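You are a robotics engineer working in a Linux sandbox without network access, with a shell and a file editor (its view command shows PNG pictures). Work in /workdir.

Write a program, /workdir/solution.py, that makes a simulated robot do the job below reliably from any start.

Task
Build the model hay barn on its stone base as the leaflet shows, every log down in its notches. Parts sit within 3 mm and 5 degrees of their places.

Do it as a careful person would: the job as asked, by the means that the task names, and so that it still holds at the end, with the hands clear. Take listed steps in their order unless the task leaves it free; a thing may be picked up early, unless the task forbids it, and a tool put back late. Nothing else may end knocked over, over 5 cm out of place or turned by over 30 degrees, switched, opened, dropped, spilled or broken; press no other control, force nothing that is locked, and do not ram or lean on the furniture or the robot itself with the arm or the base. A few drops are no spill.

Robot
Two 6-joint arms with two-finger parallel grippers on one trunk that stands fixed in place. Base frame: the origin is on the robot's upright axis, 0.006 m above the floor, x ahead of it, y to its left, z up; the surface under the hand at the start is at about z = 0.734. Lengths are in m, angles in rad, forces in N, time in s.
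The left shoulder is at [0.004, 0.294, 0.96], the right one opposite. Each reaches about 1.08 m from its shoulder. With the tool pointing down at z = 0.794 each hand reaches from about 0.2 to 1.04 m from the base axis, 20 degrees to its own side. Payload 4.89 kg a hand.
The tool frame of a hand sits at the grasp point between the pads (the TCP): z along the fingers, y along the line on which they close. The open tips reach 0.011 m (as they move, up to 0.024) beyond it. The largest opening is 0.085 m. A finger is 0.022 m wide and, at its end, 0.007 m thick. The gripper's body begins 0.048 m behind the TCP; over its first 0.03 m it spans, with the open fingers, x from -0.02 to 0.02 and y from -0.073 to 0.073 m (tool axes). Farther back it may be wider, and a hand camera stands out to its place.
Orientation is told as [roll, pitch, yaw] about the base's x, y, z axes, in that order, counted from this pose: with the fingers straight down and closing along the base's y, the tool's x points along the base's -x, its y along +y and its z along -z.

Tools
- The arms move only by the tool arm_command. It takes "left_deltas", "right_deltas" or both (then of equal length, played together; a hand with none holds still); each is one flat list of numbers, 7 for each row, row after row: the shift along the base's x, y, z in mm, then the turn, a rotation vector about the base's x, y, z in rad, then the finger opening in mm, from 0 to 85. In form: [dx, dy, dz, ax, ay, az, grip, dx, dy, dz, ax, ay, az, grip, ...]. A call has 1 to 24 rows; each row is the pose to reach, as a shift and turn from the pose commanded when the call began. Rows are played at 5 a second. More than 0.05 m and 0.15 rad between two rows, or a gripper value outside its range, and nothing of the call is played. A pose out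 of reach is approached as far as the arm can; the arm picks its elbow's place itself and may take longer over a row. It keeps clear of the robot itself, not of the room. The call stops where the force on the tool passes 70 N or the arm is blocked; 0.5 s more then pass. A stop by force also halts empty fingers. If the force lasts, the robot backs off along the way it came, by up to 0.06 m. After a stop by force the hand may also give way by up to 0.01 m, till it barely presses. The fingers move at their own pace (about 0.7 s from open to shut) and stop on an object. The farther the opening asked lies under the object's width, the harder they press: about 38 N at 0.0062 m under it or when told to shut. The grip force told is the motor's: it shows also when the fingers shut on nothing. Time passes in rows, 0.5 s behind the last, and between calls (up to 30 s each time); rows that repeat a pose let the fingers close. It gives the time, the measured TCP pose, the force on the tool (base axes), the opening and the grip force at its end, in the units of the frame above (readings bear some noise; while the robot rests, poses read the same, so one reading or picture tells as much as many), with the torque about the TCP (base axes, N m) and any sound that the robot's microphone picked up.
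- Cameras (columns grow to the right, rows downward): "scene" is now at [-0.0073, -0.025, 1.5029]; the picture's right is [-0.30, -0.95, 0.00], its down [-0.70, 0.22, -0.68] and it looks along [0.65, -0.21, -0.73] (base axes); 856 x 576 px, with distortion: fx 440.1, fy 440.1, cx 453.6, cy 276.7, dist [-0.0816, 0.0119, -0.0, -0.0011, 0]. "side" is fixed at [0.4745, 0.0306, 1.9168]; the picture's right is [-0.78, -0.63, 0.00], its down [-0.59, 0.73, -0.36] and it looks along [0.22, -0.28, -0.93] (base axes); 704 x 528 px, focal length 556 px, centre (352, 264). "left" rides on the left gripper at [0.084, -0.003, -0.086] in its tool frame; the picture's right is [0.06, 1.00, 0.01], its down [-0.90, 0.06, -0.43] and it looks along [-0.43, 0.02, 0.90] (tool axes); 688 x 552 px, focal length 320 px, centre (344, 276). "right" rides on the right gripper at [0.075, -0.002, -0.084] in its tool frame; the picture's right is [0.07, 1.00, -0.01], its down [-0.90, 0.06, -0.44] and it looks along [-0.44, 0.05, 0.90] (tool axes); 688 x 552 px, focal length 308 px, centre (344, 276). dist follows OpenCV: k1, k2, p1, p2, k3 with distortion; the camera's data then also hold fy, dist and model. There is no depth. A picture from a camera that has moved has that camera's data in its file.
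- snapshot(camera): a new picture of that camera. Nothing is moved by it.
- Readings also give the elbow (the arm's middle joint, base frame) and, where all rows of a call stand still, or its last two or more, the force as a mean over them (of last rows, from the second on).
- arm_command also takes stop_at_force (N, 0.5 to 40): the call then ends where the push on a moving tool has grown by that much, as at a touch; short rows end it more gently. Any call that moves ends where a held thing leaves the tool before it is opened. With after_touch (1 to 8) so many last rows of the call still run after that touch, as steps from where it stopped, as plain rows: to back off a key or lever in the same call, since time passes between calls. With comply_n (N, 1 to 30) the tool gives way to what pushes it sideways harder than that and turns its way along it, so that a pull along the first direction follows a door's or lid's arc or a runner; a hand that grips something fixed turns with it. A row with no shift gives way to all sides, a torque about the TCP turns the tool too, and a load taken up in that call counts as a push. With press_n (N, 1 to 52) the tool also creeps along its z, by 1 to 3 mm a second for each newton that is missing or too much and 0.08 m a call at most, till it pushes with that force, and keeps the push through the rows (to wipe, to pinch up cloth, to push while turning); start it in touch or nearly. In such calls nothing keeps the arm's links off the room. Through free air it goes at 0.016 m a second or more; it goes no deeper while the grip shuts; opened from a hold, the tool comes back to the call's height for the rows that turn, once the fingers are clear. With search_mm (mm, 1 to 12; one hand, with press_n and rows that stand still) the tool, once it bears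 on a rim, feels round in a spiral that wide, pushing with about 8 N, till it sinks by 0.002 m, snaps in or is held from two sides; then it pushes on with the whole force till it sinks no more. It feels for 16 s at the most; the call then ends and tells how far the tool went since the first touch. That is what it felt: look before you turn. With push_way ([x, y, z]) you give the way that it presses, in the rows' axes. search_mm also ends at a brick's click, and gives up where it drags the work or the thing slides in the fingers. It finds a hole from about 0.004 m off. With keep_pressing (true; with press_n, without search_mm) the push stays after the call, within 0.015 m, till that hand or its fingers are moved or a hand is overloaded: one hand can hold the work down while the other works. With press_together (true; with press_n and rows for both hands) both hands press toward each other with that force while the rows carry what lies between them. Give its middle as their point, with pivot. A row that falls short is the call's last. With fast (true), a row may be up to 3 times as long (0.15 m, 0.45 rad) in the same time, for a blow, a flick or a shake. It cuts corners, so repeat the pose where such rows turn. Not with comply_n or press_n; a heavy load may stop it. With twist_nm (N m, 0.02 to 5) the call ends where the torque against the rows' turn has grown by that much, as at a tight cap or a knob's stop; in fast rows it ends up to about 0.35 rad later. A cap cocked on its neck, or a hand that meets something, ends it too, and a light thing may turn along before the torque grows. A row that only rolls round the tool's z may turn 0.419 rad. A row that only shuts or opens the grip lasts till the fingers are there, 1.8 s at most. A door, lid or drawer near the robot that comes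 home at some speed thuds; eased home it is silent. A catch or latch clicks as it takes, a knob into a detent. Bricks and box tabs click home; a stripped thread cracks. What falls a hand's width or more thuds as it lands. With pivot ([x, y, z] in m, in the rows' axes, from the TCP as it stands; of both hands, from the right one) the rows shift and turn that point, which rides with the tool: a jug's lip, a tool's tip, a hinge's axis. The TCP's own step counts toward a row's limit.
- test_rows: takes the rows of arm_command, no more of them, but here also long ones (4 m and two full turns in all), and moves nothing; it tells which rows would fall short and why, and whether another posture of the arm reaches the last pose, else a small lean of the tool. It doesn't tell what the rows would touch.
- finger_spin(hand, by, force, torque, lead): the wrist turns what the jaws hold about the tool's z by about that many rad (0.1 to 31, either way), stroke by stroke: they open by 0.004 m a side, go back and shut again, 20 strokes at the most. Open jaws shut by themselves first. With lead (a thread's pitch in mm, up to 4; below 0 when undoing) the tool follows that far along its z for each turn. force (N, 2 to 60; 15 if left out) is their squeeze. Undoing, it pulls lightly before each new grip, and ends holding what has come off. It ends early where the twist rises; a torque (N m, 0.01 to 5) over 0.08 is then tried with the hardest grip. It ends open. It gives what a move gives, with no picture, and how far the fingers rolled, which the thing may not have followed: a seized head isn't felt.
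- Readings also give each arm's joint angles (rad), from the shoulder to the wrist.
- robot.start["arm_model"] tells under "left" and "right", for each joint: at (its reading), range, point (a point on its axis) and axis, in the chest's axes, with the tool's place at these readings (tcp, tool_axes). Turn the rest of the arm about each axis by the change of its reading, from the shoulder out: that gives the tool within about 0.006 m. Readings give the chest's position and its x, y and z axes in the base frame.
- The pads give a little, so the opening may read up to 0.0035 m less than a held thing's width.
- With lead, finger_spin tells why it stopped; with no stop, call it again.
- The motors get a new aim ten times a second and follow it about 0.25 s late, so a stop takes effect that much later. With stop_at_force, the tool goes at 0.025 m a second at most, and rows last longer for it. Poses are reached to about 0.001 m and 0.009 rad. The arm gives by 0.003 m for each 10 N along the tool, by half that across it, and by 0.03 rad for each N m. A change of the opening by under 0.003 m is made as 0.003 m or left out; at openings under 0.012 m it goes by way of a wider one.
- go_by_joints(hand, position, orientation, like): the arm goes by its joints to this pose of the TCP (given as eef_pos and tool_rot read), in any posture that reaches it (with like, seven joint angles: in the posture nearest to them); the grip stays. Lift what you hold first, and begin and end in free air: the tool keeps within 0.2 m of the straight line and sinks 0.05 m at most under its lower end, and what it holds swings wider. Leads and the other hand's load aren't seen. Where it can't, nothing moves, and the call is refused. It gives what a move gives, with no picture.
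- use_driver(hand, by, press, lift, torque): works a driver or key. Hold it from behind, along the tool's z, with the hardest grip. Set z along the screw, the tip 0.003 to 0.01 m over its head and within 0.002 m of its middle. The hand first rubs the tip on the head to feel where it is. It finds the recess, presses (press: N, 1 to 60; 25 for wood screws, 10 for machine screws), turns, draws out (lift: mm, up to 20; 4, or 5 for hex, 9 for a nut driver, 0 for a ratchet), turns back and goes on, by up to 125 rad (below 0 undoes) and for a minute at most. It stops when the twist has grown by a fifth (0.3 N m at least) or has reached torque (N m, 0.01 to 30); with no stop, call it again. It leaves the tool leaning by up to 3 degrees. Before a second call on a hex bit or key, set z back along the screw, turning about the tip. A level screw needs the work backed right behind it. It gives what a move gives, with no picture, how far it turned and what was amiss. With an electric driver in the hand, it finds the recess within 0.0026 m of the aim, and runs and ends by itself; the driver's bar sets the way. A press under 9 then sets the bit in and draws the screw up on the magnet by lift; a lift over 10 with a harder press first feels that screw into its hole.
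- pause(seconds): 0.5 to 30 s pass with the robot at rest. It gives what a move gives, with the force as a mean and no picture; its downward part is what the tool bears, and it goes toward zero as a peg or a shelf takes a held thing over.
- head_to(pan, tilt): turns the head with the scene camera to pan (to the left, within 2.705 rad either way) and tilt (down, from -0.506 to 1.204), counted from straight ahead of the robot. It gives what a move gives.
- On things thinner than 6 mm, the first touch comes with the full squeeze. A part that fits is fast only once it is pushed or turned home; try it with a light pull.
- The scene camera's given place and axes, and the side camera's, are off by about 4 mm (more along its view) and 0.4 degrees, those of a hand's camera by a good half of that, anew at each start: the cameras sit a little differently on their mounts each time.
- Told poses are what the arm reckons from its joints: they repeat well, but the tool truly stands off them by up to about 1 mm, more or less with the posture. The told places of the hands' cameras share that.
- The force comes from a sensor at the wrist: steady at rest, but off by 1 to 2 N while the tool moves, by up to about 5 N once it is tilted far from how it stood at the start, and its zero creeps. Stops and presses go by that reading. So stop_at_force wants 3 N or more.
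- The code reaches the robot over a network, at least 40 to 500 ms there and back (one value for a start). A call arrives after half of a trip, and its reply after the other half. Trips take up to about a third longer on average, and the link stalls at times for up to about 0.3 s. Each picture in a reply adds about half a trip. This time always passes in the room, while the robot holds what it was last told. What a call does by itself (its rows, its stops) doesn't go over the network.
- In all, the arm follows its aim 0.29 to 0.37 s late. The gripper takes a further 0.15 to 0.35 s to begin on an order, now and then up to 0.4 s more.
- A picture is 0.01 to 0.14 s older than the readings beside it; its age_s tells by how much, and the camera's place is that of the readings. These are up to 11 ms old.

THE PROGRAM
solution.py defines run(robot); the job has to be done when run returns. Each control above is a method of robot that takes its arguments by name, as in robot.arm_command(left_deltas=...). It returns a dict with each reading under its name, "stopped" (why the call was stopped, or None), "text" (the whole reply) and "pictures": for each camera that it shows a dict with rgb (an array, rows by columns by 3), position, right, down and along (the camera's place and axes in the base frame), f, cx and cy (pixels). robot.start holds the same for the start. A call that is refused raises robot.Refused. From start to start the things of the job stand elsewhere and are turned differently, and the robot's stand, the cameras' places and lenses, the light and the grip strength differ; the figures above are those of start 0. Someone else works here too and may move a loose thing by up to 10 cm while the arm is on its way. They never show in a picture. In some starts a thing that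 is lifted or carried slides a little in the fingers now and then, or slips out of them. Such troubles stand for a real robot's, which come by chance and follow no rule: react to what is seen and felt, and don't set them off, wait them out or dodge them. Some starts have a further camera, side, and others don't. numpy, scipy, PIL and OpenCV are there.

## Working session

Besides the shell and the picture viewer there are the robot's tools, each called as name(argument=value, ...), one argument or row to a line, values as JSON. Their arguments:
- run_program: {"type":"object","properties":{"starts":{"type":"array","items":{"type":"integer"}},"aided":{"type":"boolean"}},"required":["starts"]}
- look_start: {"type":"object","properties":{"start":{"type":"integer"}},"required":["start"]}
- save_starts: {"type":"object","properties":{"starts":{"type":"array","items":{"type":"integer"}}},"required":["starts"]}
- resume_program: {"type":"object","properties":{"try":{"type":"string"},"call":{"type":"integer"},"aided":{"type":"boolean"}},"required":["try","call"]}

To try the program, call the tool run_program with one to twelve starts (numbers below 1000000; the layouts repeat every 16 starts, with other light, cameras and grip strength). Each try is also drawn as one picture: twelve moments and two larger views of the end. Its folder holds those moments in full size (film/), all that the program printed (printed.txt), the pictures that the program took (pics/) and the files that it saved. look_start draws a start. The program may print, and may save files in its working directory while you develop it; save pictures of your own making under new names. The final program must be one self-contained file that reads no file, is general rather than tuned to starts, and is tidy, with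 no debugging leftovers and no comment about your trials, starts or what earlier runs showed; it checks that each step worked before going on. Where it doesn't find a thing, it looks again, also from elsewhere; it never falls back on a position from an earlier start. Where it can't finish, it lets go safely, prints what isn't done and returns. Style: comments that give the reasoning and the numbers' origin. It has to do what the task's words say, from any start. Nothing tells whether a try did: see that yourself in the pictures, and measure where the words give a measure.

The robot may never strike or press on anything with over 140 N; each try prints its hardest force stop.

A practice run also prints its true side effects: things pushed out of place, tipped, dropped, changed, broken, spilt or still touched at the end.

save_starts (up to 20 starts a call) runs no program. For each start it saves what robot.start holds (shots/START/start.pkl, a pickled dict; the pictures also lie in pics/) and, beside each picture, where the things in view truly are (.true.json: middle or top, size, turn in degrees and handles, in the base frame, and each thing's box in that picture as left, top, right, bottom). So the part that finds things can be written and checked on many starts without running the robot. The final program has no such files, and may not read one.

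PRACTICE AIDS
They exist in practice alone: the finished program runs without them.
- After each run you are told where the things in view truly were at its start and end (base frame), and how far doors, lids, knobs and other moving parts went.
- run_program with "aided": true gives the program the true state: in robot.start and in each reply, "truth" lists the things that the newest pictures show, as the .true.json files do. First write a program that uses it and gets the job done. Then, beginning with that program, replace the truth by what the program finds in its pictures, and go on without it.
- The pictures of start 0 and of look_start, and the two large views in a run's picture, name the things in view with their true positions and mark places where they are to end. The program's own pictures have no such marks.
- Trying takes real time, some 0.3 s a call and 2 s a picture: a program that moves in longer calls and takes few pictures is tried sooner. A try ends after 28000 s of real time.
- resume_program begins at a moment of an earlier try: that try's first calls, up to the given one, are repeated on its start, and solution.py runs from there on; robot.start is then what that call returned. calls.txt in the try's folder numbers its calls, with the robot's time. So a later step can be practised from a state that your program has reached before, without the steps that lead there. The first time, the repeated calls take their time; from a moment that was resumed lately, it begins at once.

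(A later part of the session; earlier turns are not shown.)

```bash
cd /workdir && cat src/60_job.py
```

```text
# --------------------------------------------------------------------------
# The job
# --------------------------------------------------------------------------

TOUCH = 4.0       # N: just over the noise of a moving wrist sensor, and too little to shift the base
WELL_IN = 2.7     # this near to its seat a part is past the notches' bevels, and drops home when let go
PATIENCE = 120    # steps of work; the barn takes 17 to 25 when nothing goes wrong


class Setback(Exception):
    """A step didn't work out.  With `place`, things there have to be looked at anew."""

    def __init__(self, message, place=None):
        super().__init__(message)
        self.place = place


class BarnSetback(Setback):
    """A setback after which the barn itself has to be looked at anew."""


class Builder:
    def __init__(self, robot):
        self.robot = robot
        self.arms = [Arm(robot, "left"), Arm(robot, "right")]
        self.table = self.planner = None
        self.grasps = {}         # how each arm last took hold of a part
        self.doubts = []         # places that have to be looked at anew
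        self.barn_in_doubt = False
        self.tries = Counter()   # how often each seat has been tried
        self.unfound = None      # the parts that the last search of the table didn't turn up
        self.dead_ends = 0

    # ---- moving about

    def go(self, arm, goal, opening=None):
        opening = arm.opening if opening is None else opening
        way = self.planner.way(arm, goal, opening)
        arrived = way and arm.follow(way, opening)
        self.check_load(arm)
        if not arrived:
            raise Setback(f"the {arm.side} arm didn't get through")

    def travel(self, arm, goal, opening=None):
        self.park(self.planner.other(arm))
        self.go(arm, goal, opening)

    def park(self, arm):
        if norm(arm.aim - arm.rest) > 20:
            self.go(arm, arm.rest)

    def check_load(self, arm):
        if arm.load and arm.width < BOARD_TOP / 2:
            (shape, held), arm.load = arm.load, None
            LOG_("drop at", desc(arm.tool), "barn", desc(inv(self.table.barn) @ arm.tool))
            raise Setback(f"a {shape.name} slipped out", apply(arm.tool @ held, shape.middle))

    # ---- finding things

    def head_picture(self, pan):
        self.robot.head_to(pan=pan, tilt=0.8)
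        return self.robot.snapshot(camera="scene")["pictures"]["scene"]

    def survey(self):
        """Find the table and the base."""
        for arm in self.arms:
            calibrated = arm.calibrate_on_fingers()
            arm.move(arm.rest)
            if not (calibrated or arm.calibrate_on_fingers()):
                print(f"the {arm.side} camera doesn't make out its fingers; going by its told place")
        for pan in (-0.2, 0.1, -0.5):
            picture = self.head_picture(pan)
            self.table = Table(picture)
            self.planner = Planner(self.table, self.arms)
            if self.find_barn():
                self.table.align(picture)
                self.table.observe(self.table.head_view(picture))
                self.measure_base()
                return
            for arm in self.arms:
                self.park(arm)
        raise Setback("the stone base is nowhere to be seen")

    def measure_base(self):
        """Each hand measures the base from several sides.  The arms are off their told poses by about
        a millimetre, each in its own way; from here on they go by the mean of what they have seen."""
        table, seen = self.table, {}
        for arm in self.arms:
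            matches = []
            for height, roll in ((200, -2), (200, 0), (200, 2), (120, 1.5), (120, 0), (120, -1.5)):
                T = arm.viewpoint(table.barn[:3, 3], height, 0) @ turned(Z, roll)
                if self.planner.is_clear(arm, T, 85, self.planner.obstacles(), 20):
                    self.travel(arm, T, 85)
                    view = arm.look(table)
                    T = best_of(view, table.built, table.barn, grid((6, 1), (6, 1), (4, 2)))
                    T, support = fit([view], table.built, T, (2, 2, 2, 0.01, 0.01, 0.01), reach=(4, 3, 2))
                    matches += [view.match(BASE, T, 2)] if support > 0.65 else []
            if matches:
                seen[arm] = arm.calibrate_on_base(matches, table.barn)
        if seen:
            table.barn = level(np.mean([T for T, _ in seen.values()], 0))
            table.top[2, 3] = table.barn[2, 3]
        for arm, (T, runout) in seen.items():
            arm.correct((table.barn - T)[:3, 3], runout)

    def look_at(self, point):
        arm, T = self.planner.lookout(point)
        self.travel(arm, T, None if arm.load else 85)
        return arm, arm.look(self.table)

    def find_barn(self):
        """Measure from above where the barn stands.  Returns whether it was found."""
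        table = self.table
        near = grid((27, 3), (27, 3), (20, 5), FIXED, FIXED, (4 * DEG, 2 * DEG))
        wide = grid((44, 4), (44, 4), FIXED, FIXED, FIXED, (30 * DEG, 3 * DEG))
        # Someone may have moved it by up to 10 cm.  Each place gets a look of its
        # own, since with the base half out of sight one sill passes for the other.
        around = sorted(grid((75, 75), (75, 75)), key=norm)
        for step, moves in [(SAME, [near])] + [(step, [wide, near]) for step in around]:
            T = table.barn @ step
            arm, view = self.look_at(T[:3, 3])
            others = arm.carried() + table.lying()
            for batch in moves:
                T = best_of(view, table.built, T, batch, others)
            T, support = fit([view], table.built, T, (3, 3, 5, 0.002, 0.002, 0.03), others, reach=(5, 3, 2))
            LOG_("base", desc(T), round(support, 2))
            if support > table.least_support():
                # Anything less is better measured by see_barn, or is the lean of
                # the walls: each course of two logs has 0.4 mm of play to either side.
                if seat_error(BASE, T, table.barn) > 1.5 + 0.2 * len(table.built):
                    table.barn = level(T)
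                return True
        return False

    def take_stock(self):
        """See every part from near, and look all over the table for any that are still missing."""
        table, seen_from = self.table, []
        cells = table.cells
        spots = [cells[int(i * len(cells)), int(j * cells.shape[1])]
                 for j in (0.87, 0.62, 0.38, 0.13) for i in (0.75, 0.47, 0.18)]
        while True:
            coarse = [part.middle for part in table.loose if part.grain > 1.6]
            to_see = [place for place in coarse if all(norm((place - p)[:2]) > 40 for p in seen_from)]
            if to_see:
                # From left to right, so that each arm comes out only once.
                first = max(to_see, key=lambda place: place[1])
                place = np.mean([place for place in to_see if norm(place - first) < 250], 0)
                place = first if any(norm(place - p) < 40 for p in seen_from) else place
            elif table.missing() and spots:
                place = spots.pop(0)
            else:
                return
            seen_from.append(place)
            puzzling = table.observe(self.look_at(place)[1])
            LOG_("stock", place, len(coarse), len(table.loose), puzzling)
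            for odd in puzzling:
                if table.missing() and not to_see and norm((odd - place)[:2]) < 220:
                    self.study(odd)

    def study(self, place):
        """Find out how things lie round a place, however they may have fallen."""
        arm, view = self.look_at(place)
        views, middle = [view], arm.aim
        for shift in (X, Y, -X, -Y):
            self.go(arm, arm.drawn_in(middle @ pose(45 * shift)))
            views.append(arm.look(self.table))
        self.table.sort_out(views, place)
        LOG_("studied", place, len(self.table.loose), len(self.table.built), [s.name for s in self.table.missing()])

    def see_part(self, view, part):
        """Measure a loose part from near.  Returns whether the picture bears it out."""
        others, found = self.table.standing() + self.table.lying(part), []
        askew = self.table.is_askew(part)
        spread = (3, 3, 1.5, 0.05, 0.02, 0.03) if askew else (3, 3, 0.5, 0.003, 0.003, 0.03)
        moves = grid((30, 1), (4, 1)) if askew else grid((36, 1), (14, 1), FIXED, FIXED, FIXED, (3 * DEG, DEG))
        frame = along(part.middle, part.T[:3, 0])
        attitude = inv(frame) @ part.T @ pose(part.shape.middle)
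        # From afar, a log's length or the side that it lies on may have been mistaken.
        for shape, roll in itertools.product(LOGS, (0, np.pi / 2)) if part.shape in LOGS else [(part.shape, 0)]:
            pieces = [(shape, attitude @ turned(X, roll) @ pose(-shape.middle))]
            T, support = fit([view], pieces, best_of(view, pieces, frame, moves, others), spread, others, reach=(4, 3, 2))
            found.append((support, shape, T @ pieces[0][1]))
        support, shape, T = likeliest(view, found, others)
        LOG_(" pick", askew, shape is part.shape, desc(inv(part.T) @ T), [round(entry[0], 2) for entry in found])
        if support > 0.62:
            part.shape, part.T, part.grain = shape, Part(shape, T).T, 0.0
        return support > 0.62

    def see_load(self, arm):
        """Returns a picture from this hand, in which its load has been measured."""
        view = arm.look(self.table)
        if not self.measure_load(arm, view):
            raise Setback(f"the {arm.load[0].name} can't be made out in the fingers")
        return view

    def measure_load(self, arm, view):
        """Find how the part sits in the fingers, where it may have slid or swung.  Returns whether that worked."""
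        (shape, held), others = arm.load, self.table.standing()
        pads = pose(Z * (tip_reach(arm.width) - 8))
        pieces, found = [(shape, inv(pads) @ held)], []
        slid = grid((12, 1), FIXED, (14, 2), FIXED, (12 * DEG, 2 * DEG))
        # This near to the camera, a millimetre is up to five pixels.
        fine = grid((1, 0.5), (1.5, 0.5), (2, 1), FIXED, (2 * DEG, DEG), (2 * DEG, DEG))
        crooked = grid(FIXED, FIXED, (14, 2), (28 * DEG, 4 * DEG), (36 * DEG, 3 * DEG))
        lengthwise = np.array([pose(shift * held[:3, 0]) for shift in range(-100, 101)])
        for moves, spread in (([fine, slid, lengthwise, fine], (2, 0.5, 2, 0.01, 0.04, 0.01)),
                              ([crooked, lengthwise, crooked, slid, fine], (2, 1, 2, 0.05, 0.04, 0.03))):
            T = view.tool @ pads
            for batch in moves:
                T = best_of(view, pieces, T, batch, others)
            T, support = fit([view], pieces, T, spread, others, reach=(5, 3, 2))
            LOG_("  held", desc(inv(held) @ inv(view.tool) @ T @ pieces[0][1]), round(support, 2), round(arm.width, 1))
            found.append((support, inv(view.tool) @ T @ pieces[0][1]))
            if support > 0.8:
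                break
        support, held = max(found, key=lambda entry: entry[0])
        if support > 0.6:
            arm.load = shape, held
            return True
        # It may have slipped out this very moment; then the fingers shut now.
        arm.grip(0)
        self.check_load(arm)
        return False

    def see_barn(self, view, others):
        """Measure the base, and the timbers that bear the next part.  The walls may lean a little, since
        the notches have play, so what is returned is the barn's pose as these timbers tell it."""
        table = self.table
        standing, bearers = table.standing(), table.bearers()
        T = best_of(view, table.built, table.barn, grid((4, 1), (4, 1), FIXED, FIXED, FIXED, (DEG, DEG)), others)
        top, support = fit([view], table.built[bearers], T, (2, 2, 0.25, 0.001, 0.001, 0.02),
                           standing[:bearers.start] + standing[bearers.stop:] + others)
        base, base_support = fit([view], table.built[:1], table.barn, (0.5, 0.5, 0.05, 1e-4, 1e-4, 0.003),
                                 standing[1:] + others, reach=(5, 3, 2))
        in_sight = len(view.edges(BASE, base, standing[1:] + others)[0]) > 80
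        LOG_("  base", desc(inv(table.barn) @ base)[[0, 1, 2, 5]], round(base_support, 2), in_sight, "lean", desc(inv(table.barn) @ top)[[0, 1, 2, 5]], round(support, 2))
        # From this near, each timber's own play is more than a pixel, so together they may fit badly.
        if support < 0.4 or in_sight and max(support, base_support) < table.least_support():
            raise BarnSetback("the barn doesn't look as it should")
        if in_sight and base_support > 0.6:
            # The base may creep a little as it is built on.  The mean damps the error of one picture.
            table.barn = level((table.barn + raised(base, table.height - base[2, 3])) / 2)
        return top

    # ---- taking a part

    def close_on(self, arm, goal, grasp, shape):
        """Go the last bit to the goal and shut the fingers, or else come back."""
        start = arm.aim
        if arm.move(goal, step=5, stop_at_force=TOUCH + 1):
            arm.grip(0)
            LOG_("  gripped", arm.reply["clock"], round(arm.width, 1), arm.force)
            # The pads give by up to 3.5 mm.
            if arm.width > BOARD_TOP / 2 and abs(arm.width - grasp.width) < 5:
                self.grasps[arm] = grasp
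                return
            arm.grip(max(grasp.opening, min(arm.width + 6, 85)))
        arm.move(start, step=10)
        self.planner.failed.append(goal)
        raise Setback(f"the fingers didn't get hold of the {shape.name}", goal[:3, 3])

    def approach(self, arm, part, goal, opening):
        """Hover over the goal and measure the part from there, since it may have been moved."""
        table, hover = self.table, backed_off(goal, HOVER)
        # Wide open, the fingers hide less of the part.
        wide = self.planner.is_clear(arm, hover, 70, self.planner.obstacles(part), 4)
        self.travel(arm, hover, max(opening, 70) if wide else opening)
        view = arm.look(table)
        if not self.see_part(view, part):
            table.loose.remove(part)
            table.observe(view)
            self.planner.failed.append(goal)
            moved = not table.missing() and not any(part.overlaps(other) for other in table.loose)
            table.loose = [other for other in table.loose if not part.overlaps(other)]
            raise Setback(f"the {part.shape.name} doesn't lie as it did", None if moved else part.middle)
        table.observe(view)

    def slide(self, move):
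        arm, part, expected = move.arm, move.part, move.part.middle
        self.approach(arm, part, move.tool, 0)
        goal = pose(part.middle - expected) @ move.tool
        arm.move(raised(goal, HOVER / 2), opening=0)
        touched = self.lower(arm, goal, -Z)
        LOG_("  touch", desc(inv(goal) @ arm.tool), (arm.tool - goal)[:3, 3], arm.force)
        if touched and (arm.tool - goal)[2, 3] < 5:
            # The arm gives by 0.3 mm for each newton, so this presses with about 4 N more.
            goal = raised(arm.tool, -1.2)
            arm.play([goal] + arm.line(goal, pose(move.shift) @ goal, 5), stop_at_force=15)
            LOG_("  slid", (arm.tool - goal)[:3, 3], arm.force)
            part.T = pose((arm.tool - goal)[:3, 3] * (1, 1, 0)) @ part.T
        self.planner.failed.append(move.tool)
        arm.move(arm.drawn_in(raised(arm.aim, HOVER)), step=10)
        self.table.loose = [other for other in self.table.loose if other is not part]
        self.doubts.append(part.middle)

    def pick(self, move):
        arm, grasp, table, shape = move.arm, move.grasp, self.table, move.part.shape
        planned = move.start @ grasp.tool
        self.approach(arm, move.part, planned, grasp.opening)
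        goal = min(alike(shape, move.part.T), key=lambda T: norm(turn_between(T, move.start))) @ grasp.tool
        if not (move.part.shape is shape and norm(turn_between(goal, planned)) < 10 * DEG and arm.reaches(goal, -4)
                and self.planner.is_clear(arm, goal, grasp.opening, self.planner.obstacles(move.part), 0.5)):
            raise Setback(f"the {shape.name} needs another grasp")
        arm.move(backed_off(goal, HOVER - 8), opening=grasp.opening)
        self.close_on(arm, goal, grasp, shape)
        table.loose = [part for part in table.loose if part is not move.part]
        arm.load = shape, inv(grasp.tool)
        arm.move(arm.drawn_in(raised(goal, HOVER)), step=15)
        self.check_load(arm)
        self.see_load(arm)

    def hand_over(self, giver):
        """Pass a part that was taken by its side or back to the other hand.  Returns that arm."""
        taker, shape, opening = self.planner.other(giver), giver.load[0], self.grasps[giver].opening
        plan = self.planner.meeting(giver, giver.load, opening)
        if plan is None:
            raise Setback(f"the {shape.name} can't be passed on as it is held")
        grasp, taking, T = plan
        LOG_(" hand over", grasp.params, desc(T))
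        self.travel(giver, T @ inv(giver.load[1]))
        self.go(taker, T @ taking @ pose(-Z * HOVER), grasp.opening)
        self.see_load(giver)
        goal = giver.tool @ giver.load[1] @ taking
        if too_close(hand_shape(opening), giver.tool, hand_shape(grasp.opening), goal, 2):
            raise Setback(f"the {shape.name} has slid too far to be passed on")
        taker.move(goal @ pose(-Z * 35), step=10)
        self.close_on(taker, goal, grasp, shape)
        giver.grip(opening)
        giver.load, taker.load = None, (shape, inv(taking))
        giver.move(giver.aim @ pose(-Z * HOVER), step=10)
        self.park(giver)
        self.see_load(taker)
        return taker

    # ---- putting it down

    def lower(self, arm, goal, way):
        """Come down along `way`, slowly over the last bit, till the part bears.  Returns whether it does."""
        near, beyond = pose(-14 * way) @ goal, pose(5 * way) @ goal
        free = arm.play(arm.line(arm.aim, near, 4) + arm.line(near, beyond, 1.5), stop_at_force=TOUCH)
        self.check_load(arm)
        return not free

    def let_go(self, arm, distance):
        arm.grip(self.grasps[arm].opening)
        arm.load = None
        arm.settle()
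        arm.move(arm.drawn_in(backed_off(arm.aim, distance)), step=10)

    def set_down(self, arm):
        shape, held = arm.load
        spot = self.planner.free_spot(arm, self.grasps[arm].face)
        if spot is None:
            raise Setback(f"there is no room to set the {shape.name} down")
        self.travel(arm, raised(spot @ inv(held), HOVER))
        # If the part can't be made out, the table is found by touch alone.
        seen = self.measure_load(arm, arm.look(self.table))
        hover = arm.aim
        self.lower(arm, spot @ inv(arm.load[1]), -Z)
        if seen and apply(arm.tool @ arm.load[1], shape.corners)[:, 2].min() > self.table.height + 10:
            arm.move(hover, step=10)
            self.planner.taken.append((shape, spot))
            raise BarnSetback(f"something lies where the {shape.name} was to be set down", spot[:3, 3])
        LOG_("  put", desc(spot), desc(inv(spot) @ arm.tool @ arm.load[1]), arm.force)
        self.let_go(arm, HOVER)
        part = Part(shape, spot)
        if not self.see_part(arm.look(self.table), part):
            raise Setback(f"the {shape.name} didn't stay as it was set down", part.middle)
        self.table.loose.append(part)

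    def lower_anywhere(self, arm):
        """The last resort: feel the way straight down, so that the part doesn't fall when it is let go."""
        self.lower(arm, arm.drawn_in(raised(arm.aim, self.table.height + LOG - arm.aim[2, 3])), -Z)
        self.let_go(arm, HOVER)

    def seat(self, move):
        arm, table, shape = move.arm, self.table, move.part.shape
        inner, top, down = inv(table.barn) @ move.end, table.barn, -(table.barn @ move.seat)[:3, 2]

        def tool_at(height, aside=0 * X):
            return pose(-height * down) @ top @ inner @ pose(aside) @ inv(arm.load[1])

        def too_high():
            return off_place(shape, arm.tool @ arm.load[1], top @ inner)[2]

        self.travel(arm, arm.drawn_in(tool_at(OVER_SEAT)))
        # A notch takes a part from 1 mm off.  If that isn't enough, the aim is moved by as much.
        for aside in (0 * X, Y, -Y, X, -X):
            view = self.see_load(arm)
            top = self.see_barn(view, arm.carried())
            if not (arm.reaches(tool_at(0), -8) and self.planner.is_clear(
                    arm, tool_at(0), move.grasp.opening, self.planner.obstacles(), 0)):
                raise Setback(f"the {shape.name} has slid too far in the fingers")
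            borne = self.lower(arm, tool_at(0, aside), down)
            LOG_("  down", desc(inv(top @ inner) @ arm.tool @ arm.load[1]), arm.force)
            if too_high() > WELL_IN:
                # It may only have slid down in the fingers on the way.
                self.see_load(arm)
            if WELL_IN < too_high() < 2 * NOTCH_DEPTH and shape is not PANEL:
                # Caught on a notch's bevel: pushed gently and free to give way, it slides in.
                arm.play([arm.aim] * 8, press_n=8, comply_n=1, push_way=down.tolist())
                arm.settle()
                self.check_load(arm)
                LOG_("  push", desc(inv(top @ inner) @ arm.tool @ arm.load[1]), arm.force)
            if borne and too_high() <= WELL_IN:
                break
            arm.move(tool_at(OVER_SEAT, aside), step=10)
        else:
            raise BarnSetback(f"the {shape.name} doesn't go down")
        # Moved to its very place while still in hand, the part sets the walls under it upright.
        now, place = arm.tool @ arm.load[1], table.barn @ move.seat
        shift = -apply(inv(place), now[:3, 3]) * (1, 1, 0)
        if norm(shift) > 0.5 and off_place(shape, now, place)[2] < NOTCH_DEPTH:
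            arm.play([pose(place[:3, :3] @ shift.clip(-2, 2)) @ arm.aim] * 2)
            LOG_("  shift", shift, apply(inv(place), (arm.tool @ arm.load[1])[:3, 3]), arm.force)
        self.let_go(arm, OVER_SEAT)
        self.tries[id(move.seat)] += 1
        self.check_seat(arm.look(table), shape, move.seat)

    def check_seat(self, view, shape, seat):
        """Count a part as built if the picture shows it in its seat, else as loose."""
        table = self.table
        top = self.see_barn(view, [(shape, table.barn @ seat)])
        T = best_of(view, [(shape, SAME)], top @ seat, grid((8, 1), (2, 1)), table.standing())
        T, support = fit([view], [(shape, SAME)], T, (2, 2, 3, 0.02, 0.04, 0.02), table.standing(), reach=(6, 3, 2))
        error = seat_error(shape, T, table.barn @ seat)
        LOG_("  done", desc(inv(table.barn @ seat) @ T), round(support, 2), round(error, 1))
        if support < 0.62:
            raise BarnSetback(f"the {shape.name} isn't in its seat")
        # Laying it a third time wouldn't better a part that is just within the task's measure.
        if error > (IN_PLACE if self.tries[id(seat)] < 2 else 3):
            table.loose.append(Part(shape, T))
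            raise BarnSetback(f"the {shape.name} is {error:.1f} mm off its place")
        table.built.append((shape, seat))

    # ---- the whole barn

    def work(self):
        """Do the most pressing thing.  Returns whether there is more to do."""
        table = self.table
        loaded = [arm for arm in self.arms if arm.load]
        if self.barn_in_doubt:
            # Nothing can be planned, or even set down, without knowing where
            # it stands.  But a look past a load isn't taken as the last word.
            self.find_barn()
            if not loaded:
                self.barn_in_doubt = False
                self.doubts.append(table.barn[:3, 3])
        if loaded:
            self.set_down(loaded[0])
        elif self.doubts:
            self.study(self.doubts.pop())
        elif table.next_step() is None:
            # With the hands off it, the barn must still stand as it was built.
            if self.find_barn():
                return False
            self.dead_ends += 1
            self.study(table.barn[:3, 3])
        elif self.unfound is None or table.missing() - self.unfound:
            self.take_stock()
            if table.missing():
                self.study(table.barn[:3, 3])
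            self.unfound = table.missing()
        elif move := self.planner.next_move():
            self.carry_out(move)
        else:
            # Before giving up, everything that matters is looked at and tried afresh.
            self.dead_ends += 1
            self.planner.failed.clear()
            self.unfound = None
            suspect = [table.next_step()[0], *(table.counts() - KIT)]
            for part in table.loose[:]:
                if part.shape in suspect:
                    table.loose.remove(part)
                    self.doubts.append(part.middle)
        return self.dead_ends < 3

    def carry_out(self, move):
        if isinstance(move, Slide):
            LOG_("slide", move.part.shape.name, move.arm.side, desc(move.tool), move.shift)
            self.slide(move)
            return
        LOG_(move.part.shape.name, move.arm.side, move.grasp.params, move.start[:2, 3].round(), "seat" if move.seat is not None else "table", move.arm.reply["clock"])
        self.pick(move)
        if move.seat is not None:
            self.seat(move)
        else:
            self.set_down(self.hand_over(move.arm) if move.grasp.face else move.arm)

    def build(self):
        for _ in range(PATIENCE):
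            try:
                if not self.work():
                    return
            except Setback as setback:
                print(setback)
                self.doubts += [] if setback.place is None else [setback.place]
                self.barn_in_doubt |= isinstance(setback, BarnSetback)

    def finish(self):
        """Put down what is still in hand, bring the hands clear, and tell what isn't done."""
        for arm in sorted(self.arms, key=lambda arm: not arm.load):
            for step in [self.set_down, self.lower_anywhere]:
                with suppress(Setback, self.robot.Refused):
                    if arm.load:
                        step(arm)
            try:
                self.park(arm)
            except Setback:
                arm.move(arm.drawn_in(backed_off(arm.aim, 2 * HOVER)), step=10)
        undone = KIT - Counter(shape for shape, _ in self.table.built)
        if undone:
            print("Not on the barn:", ", ".join(f"{count} x {shape.name}" for shape, count in undone.items()))
        else:
            print("The barn is built.")


def run(robot):
    builder = Builder(robot)
    try:
        builder.survey()
        builder.build()
    except (Setback, robot.Refused) as trouble:
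        print("Giving up:", trouble)
    builder.finish()
```

```bash
cd /workdir && cat src/10_geometry.py src/20_vision.py
```

```text
import itertools
from collections import Counter
from contextlib import suppress
from functools import cached_property, lru_cache

import cv2
import numpy as np
from numpy.linalg import inv, norm
from scipy.ndimage import gaussian_filter1d
from scipy.spatial import ConvexHull, cKDTree
from scipy.spatial.transform import Rotation

X, Y, Z = np.eye(3)
SAME = np.eye(4)
DEG = np.pi / 180


# --------------------------------------------------------------------------
# Poses and solids.  Lengths are in mm, angles in rad, poses 4 x 4 matrices.
# --------------------------------------------------------------------------

def pose(place=(0, 0, 0), turn=(0, 0, 0)):
    """The pose with this origin and this rotation vector."""
    T = np.eye(4)
    T[:3, :3] = cv2.Rodrigues(np.asarray(turn, float))[0]
    T[:3, 3] = place
    return T


def turned(axis, angle):
    return pose(turn=axis * angle)


def raised(T, height):
    return pose(Z * height) @ T


def apply(T, points):
    return points @ T[:3, :3].T + T[:3, 3]


def turn_between(A, B):
    """Rotation vector (base axes) that turns pose A into pose B."""
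    return Rotation.from_matrix(B[:3, :3] @ A[:3, :3].T).as_rotvec()


def unit(v):
    return v / (norm(v, axis=-1, keepdims=True) + 1e-12)


def along(place, direction):
    """The pose at this place with x along this direction and y level."""
    T, across = pose(place), unit(np.cross(Z, direction))
    T[:3, :3] = np.column_stack([direction, across, np.cross(direction, across)])
    return T


def level(T):
    return along(T[:3, 3], unit(T[:3, 0] * (1, 1, 0)))


class Convex:
    """The convex hull of some corners, with its faces' planes and its plain edges.
    Its warmth is its colour on the scale that View uses."""

    def __init__(self, corners, warmth=1.0):
        self.corners, self.warmth = np.array(corners, float), warmth
        hull = ConvexHull(self.corners)
        self.faces = np.unique(hull.equations.round(5) + 0.0, axis=0)
        normals = hull.equations[:, :3]
        self.edges = [np.delete(hull.simplices[i], k)
                      for (i, k), j in np.ndenumerate(hull.neighbors)
                      if i < j and normals[i] @ normals[j] < np.cos(20 * DEG)]


def prism(axis, ends, polygon, warmth=1.0):
    """A convex polygon drawn out along the x, y or z axis (0, 1, 2)."""
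    return Convex(np.vstack([np.insert(np.array(polygon, float), axis, end, axis=1)
                             for end in ends]), warmth)


def block(xs, ys, zs, warmth=1.0):
    return Convex(list(itertools.product(xs, ys, zs)), warmth)


class Shape:
    """A union of convex solids, with sample points along the edges that the union really has."""

    def __init__(self, name, solids, spacing=3.0):
        self.name, self.solids = name, solids
        most = max(len(s.faces) for s in solids)
        self.faces = np.array([np.resize(s.faces, (most, 4)) for s in solids])
        self.corners = np.vstack([s.corners for s in solids])
        self.low, self.high = self.corners.min(0), self.corners.max(0)
        self.middle = (self.low + self.high) / 2
        self.radius = norm(self.high - self.middle)
        self.half_length = self.high[0]
        points, tangents = [], []
        for solid in solids:
            for a, b in solid.corners[np.array(solid.edges)]:
                # Long edges get fewer samples per mm: the short ones alone fix a log lengthwise.
                length = norm(b - a)
                n = int(min(length, 20 + length / 3) / spacing)
                points.append(a + np.outer((np.arange(n) + 0.5) / n, b - a))
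                tangents.append(np.tile(unit(b - a), (n, 1)))
        points, tangents = np.vstack(points), np.vstack(tangents)
        # A small ring round a seam lies half in the solid; round a true edge it doesn't.
        u = unit(np.cross(tangents, [0.31, 0.57, 0.76]))
        angles = np.arange(48) * np.pi / 24
        ring = (u[:, None] * np.cos(angles)[:, None]
                + np.cross(tangents, u)[:, None] * np.sin(angles)[:, None])
        inside = self.distance((points[:, None] + 0.1 * ring).reshape(-1, 3)).reshape(-1, 48) < 1e-4
        share = inside.mean(1)
        keep = (abs(share - 0.5) > 0.07) & (share < 0.95)
        for _, twin in cKDTree(points).query_pairs(0.3):
            keep[twin] = False
        self.points, self.tangents = points[keep], tangents[keep]
        self.inward = unit((ring * inside[..., None]).sum(1))[keep]
        self.half_wedge = np.pi * share[keep]

    def distance(self, points):
        """How far points lie outside (a little too low near corners); negative inside."""
        heights = points @ self.faces[..., :3].reshape(-1, 3).T + self.faces[..., 3].ravel()
        return heights.reshape(len(points), *self.faces.shape[:2]).max(2).min(1)

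    def hides(self, eye, points):
        """Which points the solid hides from the eye (all in the shape's own frame)."""
        hidden = np.zeros(len(points), bool)
        rays = points - eye + 1e-9
        a, b = (self.low - eye) / rays, (self.high - eye) / rays
        near = np.flatnonzero(np.minimum(a, b).max(1) < np.minimum(np.maximum(a, b).min(1), 1))
        if len(near):
            # Shrunk by 0.1 mm, so that a face doesn't hide its own edges.
            height = self.faces[..., :3] @ eye + self.faces[..., 3] + 0.1
            slope = (rays[near] @ self.faces[..., :3].reshape(-1, 3).T).reshape(-1, *height.shape)
            t = -height / (slope + 1e-12)
            enter = np.where(slope < 0, t, 0).max(2)
            leave = np.where(slope >= 0, t, 1).min(2)
            hidden[near] = (enter < leave).any(1)
        return hidden


class Wires:
    """Bare straight edges, which can be fitted to a picture like a Shape."""

    def __init__(self, segments):
        a, b = np.array(segments, float).transpose(1, 0, 2)
        self.points = np.vstack([a + t * (b - a) for t in np.arange(0.05, 1, 0.1)])
        self.tangents = np.tile(unit(b - a), (10, 1))
        self.inward, self.half_wedge = 0 * self.points, np.zeros(len(self.points))

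    def hides(self, eye, points):
        return np.zeros(len(points), bool)


# --------------------------------------------------------------------------
# The kit.  Sizes are measured on the parts.  Each part has x along its length
# and z = 0 at its underside, and looks the same after half a turn about z.
# --------------------------------------------------------------------------

LOG, CHAMFER = 22.0, 4.0          # a log's width and height, and what is cut off its long edges
NOTCH_WIDTH, NOTCH_DEPTH = 22.9, 5.35
BEVEL_WIDTH, BEVEL_DEPTH = 1.0, 1.7   # at the rim of a log's or a sill's notch
END_WALL, SIDE_WALL = 66.0, 44.0  # the walls' middle lines, from the barn's middle
PLATE_TOP, SILL_TOP = 15.8, 32.2
GABLE_TOP, HOOK_HEIGHT = 44.2, 9.0
ROOF_SLOPE = 22 * DEG
EAVE = np.array([85.0, 14.3])     # on a gable: the corner between its slope and its hook
BOARD_TOP, POLE_TOP, POLE_WIDTH, PANEL_WIDTH = 6.0, 19.6, 12.0, 76.0
SLATE, GREY, PALE_WOOD = 0.2, 0.42, 0.76   # warmth, where the table has 0 and a log 1


def notched_bar(half_length, notch):
    """The stretches of a bar along x: (full ones, notched ones)."""
    inner, outer = notch - NOTCH_WIDTH / 2, notch + NOTCH_WIDTH / 2
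    return ([(-half_length, -outer), (-inner, inner), (outer, half_length)],
            [(-outer, -inner), (inner, outer)])


def log_shape(name, length, notch):
    def octagon(x, sunk, cut):
        w, h = LOG / 2, LOG / 2 - sunk
        return [(x, i * y, LOG / 2 + j * z) for i in (-1, 1) for j in (-1, 1)
                for y, z in ((w, h - cut), (w - cut, h))]

    full, necks = notched_bar(length / 2, notch)
    bodies = [Convex(octagon(a, BEVEL_DEPTH, CHAMFER) + octagon(a + BEVEL_WIDTH, 0, CHAMFER)
                     + octagon(b - BEVEL_WIDTH, 0, CHAMFER) + octagon(b, BEVEL_DEPTH, CHAMFER))
              for a, b in full]
    return Shape(name, bodies + [Convex(octagon(a, NOTCH_DEPTH, 1) + octagon(b, NOTCH_DEPTH, 1))
                                 for a, b in necks])


def gable_height(x):
    return min(EAVE[1] + (EAVE[0] - abs(x)) * np.tan(ROOF_SLOPE), GABLE_TOP)


def gable_shape():
    n, h = NOTCH_WIDTH / 2, LOG / 2
    up = np.array([np.sin(ROOF_SLOPE), np.cos(ROOF_SLOPE)])
    stretches = [(n, SIDE_WALL - n, 0), (SIDE_WALL - n, SIDE_WALL + n, NOTCH_DEPTH),
                 (SIDE_WALL + n, EAVE[0], 0)]
    half = [[(a, foot), (b, foot), (b, gable_height(b)), (a, gable_height(a))] for a, b, foot in stretches]
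    half.append([(EAVE[0], 0), (95, 0), (95, gable_height(95) + HOOK_HEIGHT / up[1]),
                 EAVE + HOOK_HEIGHT * up, EAVE])
    return Shape("gable", [block((-n, n), (-h, h), (0, GABLE_TOP - NOTCH_DEPTH), PALE_WOOD)]
                 + [prism(1, (-h, h), np.array(p) * (side, 1), PALE_WOOD)
                    for p in half for side in (-1, 1)])


def panel_shape():
    w, p = PANEL_WIDTH / 2, POLE_WIDTH / 2
    return Shape("roof panel", [block((-107.5, 107.5), (-w, w), (0, BOARD_TOP), GREY),
                                block((-100, 100), (-p, p), (BOARD_TOP, POLE_TOP))])


def base_shape():
    def tapered(xs, ys, levels, warmth):
        """A block that is drawn in on all sides by so much at each height."""
        return Convex([(x, y, z) for z, inset in levels for x in (xs[0] + inset, xs[1] - inset)
                       for y in (ys[0] + inset, ys[1] - inset)], warmth)

    full, notches = notched_bar(95, END_WALL)
    # The plate's rim is rounded.  The edge is put where a camera above it sees the outline.
    solids = [tapered((-125, 125), (-90, 90), [(1, 0.5), (14.1, 0.3), (PLATE_TOP, 10)], SLATE)]
    for y in (-SIDE_WALL, SIDE_WALL):
        ys, foot = (y - LOG / 2, y + LOG / 2), (PLATE_TOP, 0)
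        solids += [tapered(xs, ys, [foot, (SILL_TOP - BEVEL_DEPTH, 0), (SILL_TOP, BEVEL_WIDTH)], GREY) for xs in full]
        solids += [tapered(xs, ys, [foot, (SILL_TOP - NOTCH_DEPTH, 0.7)], GREY) for xs in np.add(notches, (-0.7, 0.7))]
    return Shape("stone base", solids)


SHORT = log_shape("short log", 140, SIDE_WALL)
LONG = log_shape("long log", 190, END_WALL)
GABLE, PANEL, BASE = gable_shape(), panel_shape(), base_shape()
LOGS = SHORT, LONG
HALF_TURN = turned(Z, np.pi)


def rolled(shape, angle):
    """A turn of a part about its own long axis."""
    return pose(shape.middle) @ turned(X, angle) @ pose(-shape.middle)


def alike(shape, T=SAME):
    """The poses in which a part looks as it does at T.  A log is notched above and below."""
    poses = [T, T @ HALF_TURN]
    return poses + [P @ rolled(shape, np.pi) for P in poses if shape in LOGS]


def leaflet():
    """The leaflet's steps in their order: (shape, its seats in the barn's frame).
    Each course sinks into the one below by the depth of both their notches."""
    def pair(T):
        return [T, HALF_TURN @ T]

    steps, top = [], SILL_TOP
    for shape in [SHORT, LONG] * 3 + [GABLE]:
        z = top - 2 * NOTCH_DEPTH
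        steps.append((shape, pair(pose((0, SIDE_WALL, z)) if shape is LONG
                                  else pose((END_WALL, 0, z), Z * np.pi / 2))))
        top = z + shape.high[2]
    steps.append((LONG, [pose(Z * (top - 2 * NOTCH_DEPTH))]))
    # A panel lies on the gables' slopes with its lower edge against their hooks.
    eave = pose((0, EAVE[0], z + EAVE[1]), -X * ROOF_SLOPE)
    return steps + [(PANEL, pair(eave @ pose(-Y * PANEL_WIDTH / 2)))]


STEPS = leaflet()
KIT = Counter(shape for shape, seats in STEPS for _ in seats)


def tip_reach(opening):
    """How far the fingertips stand out beyond the TCP (felt on a table top)."""
    return float(np.interp(opening, [12, 22, 30, 40, 60, 85], [24.5, 24.2, 23.7, 22.5, 19, 11]))


@lru_cache(maxsize=None)
def hand_shape(opening):
    """The gripper with its camera and wrist in the tool frame, from its outline in pictures."""
    gap, tip = opening / 2, tip_reach(opening)
    elbow = 62 + opening / 8
    solids = [block((-16, 16), (-42, 42), (-100, -66)), block((-16, 16), (-24, 24), (-66, -48)),
              block((-38, 38), (-38, 38), (-200, -98)), block((-56, -28), (-18, 18), (-120, -80)),
              block((55, 102), (-18, 18), (-125, -82)), block((-52, 52), (-52, 52), (-300, -190))]
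    for s in (-1, 1):
        def across(points):
            return np.array(points) * (s, 1)
        solids += [
            block((-11, 11), (s * gap, s * (gap + 7.5)), (tip - 7, tip)),
            block((-11, 11), (s * gap, s * (gap + 13.5)), (tip - 39, tip - 7)),
            prism(0, (-14, 14), across([(gap, tip - 39), (gap + 14, tip - 39), (gap + 30, tip - 46),
                                      (gap + 32, tip - 60), (gap, tip - 60)])),
            prism(0, (-20, 20), across([(gap, tip - 60), (gap + 14, tip - 60), (20, -84), (6, -84)])),
            prism(0, (-12, 12), across([(gap + 18, tip - 50), (gap + 30, tip - 46),
                                      (elbow, tip - 97), (elbow - 12, tip - 103)]))]
    return Shape("hand", solids, spacing=4.0)


def pad_edges(opening):
    """What a hand's camera sees of its two pads: the light strip on the near side
    (three edges), and the far edge and the tip of the gripping face."""
    gap, tip = opening / 2, tip_reach(opening)
    root = tip - 37.5
    one = np.array([[(11, gap + 1.3, root), (11, gap + 1.3, tip - 4)],
                    [(11, gap + 6.5, root), (11, gap + 6.5, tip - 8)],
                    [(11, gap + 1.8, root), (11, gap + 6.0, root)],
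                    [(-11, gap, root), (-11, gap, tip - 4)],
                    [(-7, gap, tip), (7, gap, tip)]])
    return Wires(np.vstack([one, one * (1, -1, 1)]))


# --------------------------------------------------------------------------
# Pictures, and fitting a shape's edges to them
# --------------------------------------------------------------------------

def camera_pose(picture):
    T = pose(np.asarray(picture["position"]) * 1000)
    axes = np.column_stack([picture[k] for k in ("right", "down", "along")])
    T[:3, :3] = Rotation.from_matrix(axes).as_matrix()
    return T


def sample(image, pixels):
    """The image at sub-pixel places (an array of shape rows x columns x 2)."""
    return cv2.remap(image, pixels.astype(np.float32), None, cv2.INTER_LINEAR,
                     borderMode=cv2.BORDER_REPLICATE)


def grown(mask, pixels):
    return cv2.dilate(mask.astype(np.uint8), np.ones((2 * pixels + 1,) * 2, np.uint8)) > 0


def largest_patch(mask):
    count, labels, stats, _ = cv2.connectedComponentsWithStats(mask.astype(np.uint8))
    return labels == 1 + stats[1:, cv2.CC_STAT_AREA].argmax() if count > 1 else mask


class View:
    """A picture with its camera's pose; `clear` marks what the hand itself doesn't cover."""

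    def __init__(self, picture, camera, colours=((1, 1, 1), 0.33), tool=None, opening=85):
        self.picture, self.camera, self.tool, self.eye = picture, camera, tool, camera[:3, 3]
        table_colour, log_warmth = colours
        self.rgb = (picture["rgb"] * np.mean(table_colour) / table_colour).astype(np.float32)
        soft = cv2.GaussianBlur(self.rgb, (0, 0), 0.8)
        self.light = soft.mean(2)
        # Red minus blue over brightness hardly changes in shade.  It is scaled
        # to 0 on the blue table and 1 on a log, whatever the light and the camera.
        self.warmth = (soft[..., 0] - soft[..., 2]) / (3 * self.light + 20) / float(log_warmth)
        self.clear = np.ones(self.light.shape, bool)
        if tool is not None:
            self.clear = ~grown(self.paint([(hand_shape(round(opening)), tool)]) > 0, 3)

    @cached_property
    def gradients(self):
        soft = cv2.GaussianBlur(self.rgb, (0, 0), 1.2)
        scale = 0.4 * soft.mean(2, keepdims=True) + 12
        return [cv2.Sobel(soft, cv2.CV_32F, *order) / scale for order in ((1, 0), (0, 1))]

    def colours(self, cells):
        """The table's colour and the logs' warmth in this camera, from a grid of
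        points on the table top: most show the bare table, the warmest show logs."""
        pixels = self.project(cells)
        rgb = sample(cv2.blur(self.picture["rgb"], (3, 3)), pixels)[self.shows(pixels)].astype(float)
        coolness = rgb[:, 2] / (rgb[:, 0] + 5)
        table = np.median(rgb[coolness >= np.percentile(coolness, 35)], axis=0)
        rgb *= table.mean() / table
        warmth = (rgb[:, 0] - rgb[:, 2]) / (rgb.sum(1) + 20)
        wood = warmth[warmth > 0.2]
        return table, np.percentile(wood, 70) if len(wood) > 200 else 0.33

    def project(self, points):
        """Pixels of base-frame points; those behind the camera land far outside."""
        p = self.picture
        q = (points - self.eye) @ self.camera[:3, :3]
        x, y = np.moveaxis(q[..., :2] / np.maximum(q[..., 2:], 1.0), -1, 0)
        if p.get("dist") is not None:
            k1, k2, p1, p2, k3 = p["dist"]
            r2 = np.minimum(x * x + y * y, 3.0)
            k = 1 + r2 * (k1 + r2 * (k2 + r2 * k3))
            x, y = (x * k + 2 * p1 * x * y + p2 * (r2 + 2 * x * x),
                    y * k + 2 * p2 * x * y + p1 * (r2 + 2 * y * y))
        return np.stack([p["cx"] - 0.5 + p["f"] * x, p["cy"] - 0.5 + p.get("fy", p["f"]) * y], -1)

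    def grain(self, point):
        """The mm per pixel on a level surface at this point, in the direction in which they are most."""
        ray = point - self.eye
        return (ray @ ray) / abs(ray[2]) / self.picture["f"]

    def shows(self, pixels, border=4):
        rows, columns = self.clear.shape
        u, v = np.moveaxis(np.rint(pixels).astype(int), -1, 0)
        inside = (u >= border) & (u < columns - border) & (v >= border) & (v < rows - border)
        return inside & self.clear[v.clip(0, rows - 1), u.clip(0, columns - 1)]

    def paint(self, things):
        """The warmth that these (shape, pose) pairs would give each pixel, seen from above."""
        image = np.zeros_like(self.light)
        solids = [(apply(T, solid.corners), solid.warmth) for shape, T in things for solid in shape.solids]
        for corners, warmth in sorted(solids, key=lambda solid: solid[0][:, 2].mean()):
            if ((corners - self.eye) @ self.camera[:3, 2] > 5).all():
                hull = cv2.convexHull(np.rint(self.project(corners) * 8).astype(np.int32))
                cv2.fillConvexPoly(image, hull, warmth, shift=3)
        return image

    def edges(self, shape, T, others=()):
        """The shape's edge samples in sight: their indices, pixels, image normals
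        (pointing out of the solid) and whether the solid ends there as seen from here."""
        world = apply(T, shape.points)
        index = np.flatnonzero(self.shows(self.project(world)))
        for solid, place in [(shape, T), *others]:
            back = inv(place)
            index = index[~solid.hides(apply(back, self.eye), apply(back, world[index]))]
        world = world[index]
        tangent, inward = shape.tangents[index] @ T[:3, :3].T, shape.inward[index] @ T[:3, :3].T
        pixels = self.project(world)
        normals = unit((self.project(world + tangent) - pixels)[:, ::-1] * (1, -1))
        normals *= np.where(((self.project(world + inward) - pixels) * normals).sum(1) > 0, -1, 1)[:, None]
        sideways = abs((unit(np.cross(world - self.eye, tangent)) * inward).sum(1))
        wedge = shape.half_wedge[index]
        rim = (wedge < np.pi / 2) & (sideways > np.sin(wedge - 0.04))
        # Edges under 3 px apart melt into one in the picture; the rim is then the one that shows.
        keep = np.ones(len(index), bool)
        if len(index) > 1:
            i, j = cKDTree(pixels).query_pairs(12, output_type="ndarray").T
            melt = ((abs(((pixels[i] - pixels[j]) * normals[i]).sum(1)) < 3)
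                    & (abs((normals[i] * normals[j]).sum(1)) > 0.95)
                    & (norm(np.cross(world[i] - world[j], tangent[i]), axis=1) > 0.5))
            keep[np.concatenate([i[melt], j[melt]])] = False
        keep |= rim
        return index[keep], pixels[keep], normals[keep], rim[keep]

    def match(self, shape, T, reach, others=(), by_colour=False):
        """Search `reach` pixels to each side of the shape's edges for the picture's edges.
        by_colour looks only for the warm-to-cool step at the rim, which shadows can't fake."""
        index, pixels, normals, rim = self.edges(shape, T, others)
        if by_colour:
            index, pixels, normals = index[rim], pixels[rim], normals[rim]
        if not len(index):
            return Match(self, np.zeros((0, 3)), np.zeros((0, 2)), np.zeros(0), np.zeros(0))
        steps = np.arange(-reach - 1, reach + 1.1, 0.5)
        line = pixels[:, None] + normals[:, None] * steps[:, None]
        along = (normals[:, ::-1] * (1, -1))[:, None]
        image = self.warmth if by_colour else self.rgb
        profile = np.mean([sample(image, line + k * along) for k in (-2, -1, 0, 1, 2)], 0)
        change = profile[:, :-2] - profile[:, 2:]
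        # Scaled so that 1 is a plain edge, about ten times the cameras' grain.
        if by_colour:
            strength = np.maximum(change, 0) / 0.03
        else:
            strength = norm(change, axis=2) / (0.12 * profile.mean((1, 2))[:, None] + 4)
        left, mid, right = strength[:, :-2], strength[:, 1:-1], strength[:, 2:]
        steps = steps[2:-2]
        peaks = np.where((mid >= left) & (mid > right), mid, 0)
        best = np.arange(len(index)), (peaks * np.exp(-(steps / reach) ** 2)).argmax(1)
        bend = np.maximum(2 * mid[best] - left[best] - right[best], 1e-6)
        offset = steps[best[1]] + (0.25 * (right[best] - left[best]) / bend).clip(-0.25, 0.25)
        weight = ((peaks[best] - 0.15) / 0.85).clip(0, 1)
        return Match(self, shape.points[index], normals, (pixels * normals).sum(1) + offset, weight)


class Match:
    """Edge samples of a shape, and the lines in one picture on which they were found."""

    def __init__(self, view, points, normals, levels, weight):
        self.view, self.points, self.normals = view, points, normals
        self.levels, self.weight = levels, weight

    def misses(self, T):
        return (self.view.project(apply(T, self.points)) * self.normals).sum(1) - self.levels


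def solve(misses, weight, spread, cutoff, start=None):
    """Robust least squares for parameters that are known beforehand to within `spread`.
    Misses of over `cutoff` pixels count as the wrong edge."""
    spread = np.asarray(spread, float)
    x = np.zeros(len(spread)) if start is None else start / spread
    for _ in range(3):
        r = misses(x * spread)
        J = np.column_stack([(misses((x + 1e-3 * e) * spread) - r) * 1e3 for e in np.eye(len(x))])
        # Neighbouring samples err alike, so each counts as if it were good to only 1 px.
        w = weight * np.maximum(1 - (r / cutoff) ** 2, 0) ** 2
        x = x - np.linalg.solve(J.T @ (J * w[:, None]) + np.eye(len(x)), J.T @ (w * r) + x)
    return x * spread


def nudged(T, x):
    return T @ pose(x[:3], x[3:6])


def fit(views, pieces, T, spread, others=(), colour_reach=(), reach=(3, 2)):
    """Fit the pose T of a rigid group of (shape, pose in the group) to the views.
    `spread` tells how well T is known: along and about its own x, y and z.
    Returns the pose and the share of the edges in sight that the pictures bear out."""
    x, support = np.zeros(6), 0.0
    for r, by_colour in [(r, True) for r in colour_reach] + [(r, False) for r in reach]:
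        placed = [(shape, nudged(T, x) @ inner) for shape, inner in pieces]
        found = [(view.match(*placed[i], r, [*others, *placed[:i], *placed[i + 1:]], by_colour), inner)
                 for view in views for i, (_, inner) in enumerate(pieces)]
        weight = np.concatenate([m.weight for m, _ in found])
        if len(weight) < 15:
            return T, 0.0

        def misses(x):
            moved = nudged(T, x)
            return np.concatenate([m.misses(moved @ inner) for m, inner in found])

        x = solve(misses, weight, spread, 1.2 * r if by_colour else 0.8 * r, x)
        support = float(np.mean((abs(misses(x)) < 0.9) * np.minimum(4 * weight, 1)))
    return nudged(T, x), support


def best_of(view, pieces, T, moves, others=()):
    """Of the poses T @ move, the one whose edges lie best on the picture's.  This coarse
    search keeps `fit` from settling on a neighbouring, parallel edge."""
    du, dv = view.gradients
    poses = T @ moves
    placed = [(shape, T @ inner) for shape, inner in pieces]
    score = np.zeros(len(poses))
    for i, (shape, inner) in enumerate(pieces):
        index, _, normals, _ = view.edges(*placed[i], [*others, *placed[:i], *placed[i + 1:]])
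        points = apply(inner, shape.points[index])
        for first in range(0, len(poses) if len(index) else 0, 2000):
            batch = poses[first:first + 2000]
            pixels = view.project(points @ batch[:, :3, :3].transpose(0, 2, 1) + batch[:, None, :3, 3])
            across = sample(du, pixels) * normals[:, :1] + sample(dv, pixels) * normals[:, 1:]
            score[first:first + 2000] += (np.tanh(norm(across, axis=2)) * view.shows(pixels)).sum(1)
    return poses[score.argmax()]


@lru_cache(maxsize=None)
def grid(*ranges):
    """Small moves along and about x, y and z, each range given as (farthest, step)."""
    axes = [np.arange(-far, far + step / 2, step) for far, step in ranges]
    x = np.array(list(itertools.product(*axes, *[[0.0]] * (6 - len(axes)))))
    moves = np.tile(SAME, (len(x), 1, 1))
    moves[:, :3, 3], moves[:, :3, :3] = x[:, :3], Rotation.from_rotvec(x[:, 3:]).as_matrix()
    return moves


FIXED = (0, 1)   # a range of grid that doesn't move


def likeliest(view, found, others):
    """Of several (support, shape, pose) fitted to one place, the one that explains the picture best.
    They may have much the same edges, as a log on its side and one that is the right way up do,
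    so it also counts which of them has the right colours where they differ."""
    images = [view.paint([*others, entry[1:]]) for entry in found]
    differ = view.clear & ~grown(np.ptp(images, axis=0) == 0, 1)
    size = 50 + np.count_nonzero(view.paint([found[0][1:]]) * view.clear)
    misfits = [abs(image - view.warmth.clip(0, 1))[differ].sum() / size for image in images]
    return found[np.argmax([entry[0] - 2 * misfit for entry, misfit in zip(found, misfits)])]


def wood_surface(views, floor):
    """Depth from pictures taken side by side.  Along each ray from the first camera to a
    grid on the table, the wood lies at the height where all pictures show the same grain.
    Returns these points on a grid twice as fine, and which of them are in sight and wooden."""
    def finer(array):
        return cv2.resize(array.astype(np.float32), None, fx=2, fy=2)

    def grain(view):
        # Without the broad changes of light, since the arm's shadow moves between the pictures.
        light = np.log(view.light + 10)
        return np.dstack([light - cv2.GaussianBlur(light, (0, 0), 4), 0.15 * view.warmth, view.clear])

    first = views[0]
    rise = (first.eye - floor) / (first.eye - floor)[..., 2:]
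    pixels = finer(first.project(floor))
    reference, grains = sample(grain(first), pixels), [grain(view) for view in views[1:]]
    heights, costs = np.arange(0, 200, 2.0), []
    for height in heights:
        misfits = [abs(sample(image, finer(view.project(floor + height * rise))) - reference).sum(2)
                   for view, image in zip(views[1:], grains)]
        misfits = [cv2.GaussianBlur(np.minimum(misfit, 0.1), (0, 0), 2.2) for misfit in misfits]
        # The worst picture is left out: in it the place may be hidden.
        costs.append(np.sum(misfits, 0) - np.max(misfits, 0))
    wooden = sample(first.warmth, pixels) > (SLATE + GREY) / 2
    points = finer(floor) + finer(rise) * (wooden * heights[np.argmin(costs, 0)])[..., None]
    return points, first.shows(pixels), wooden
```

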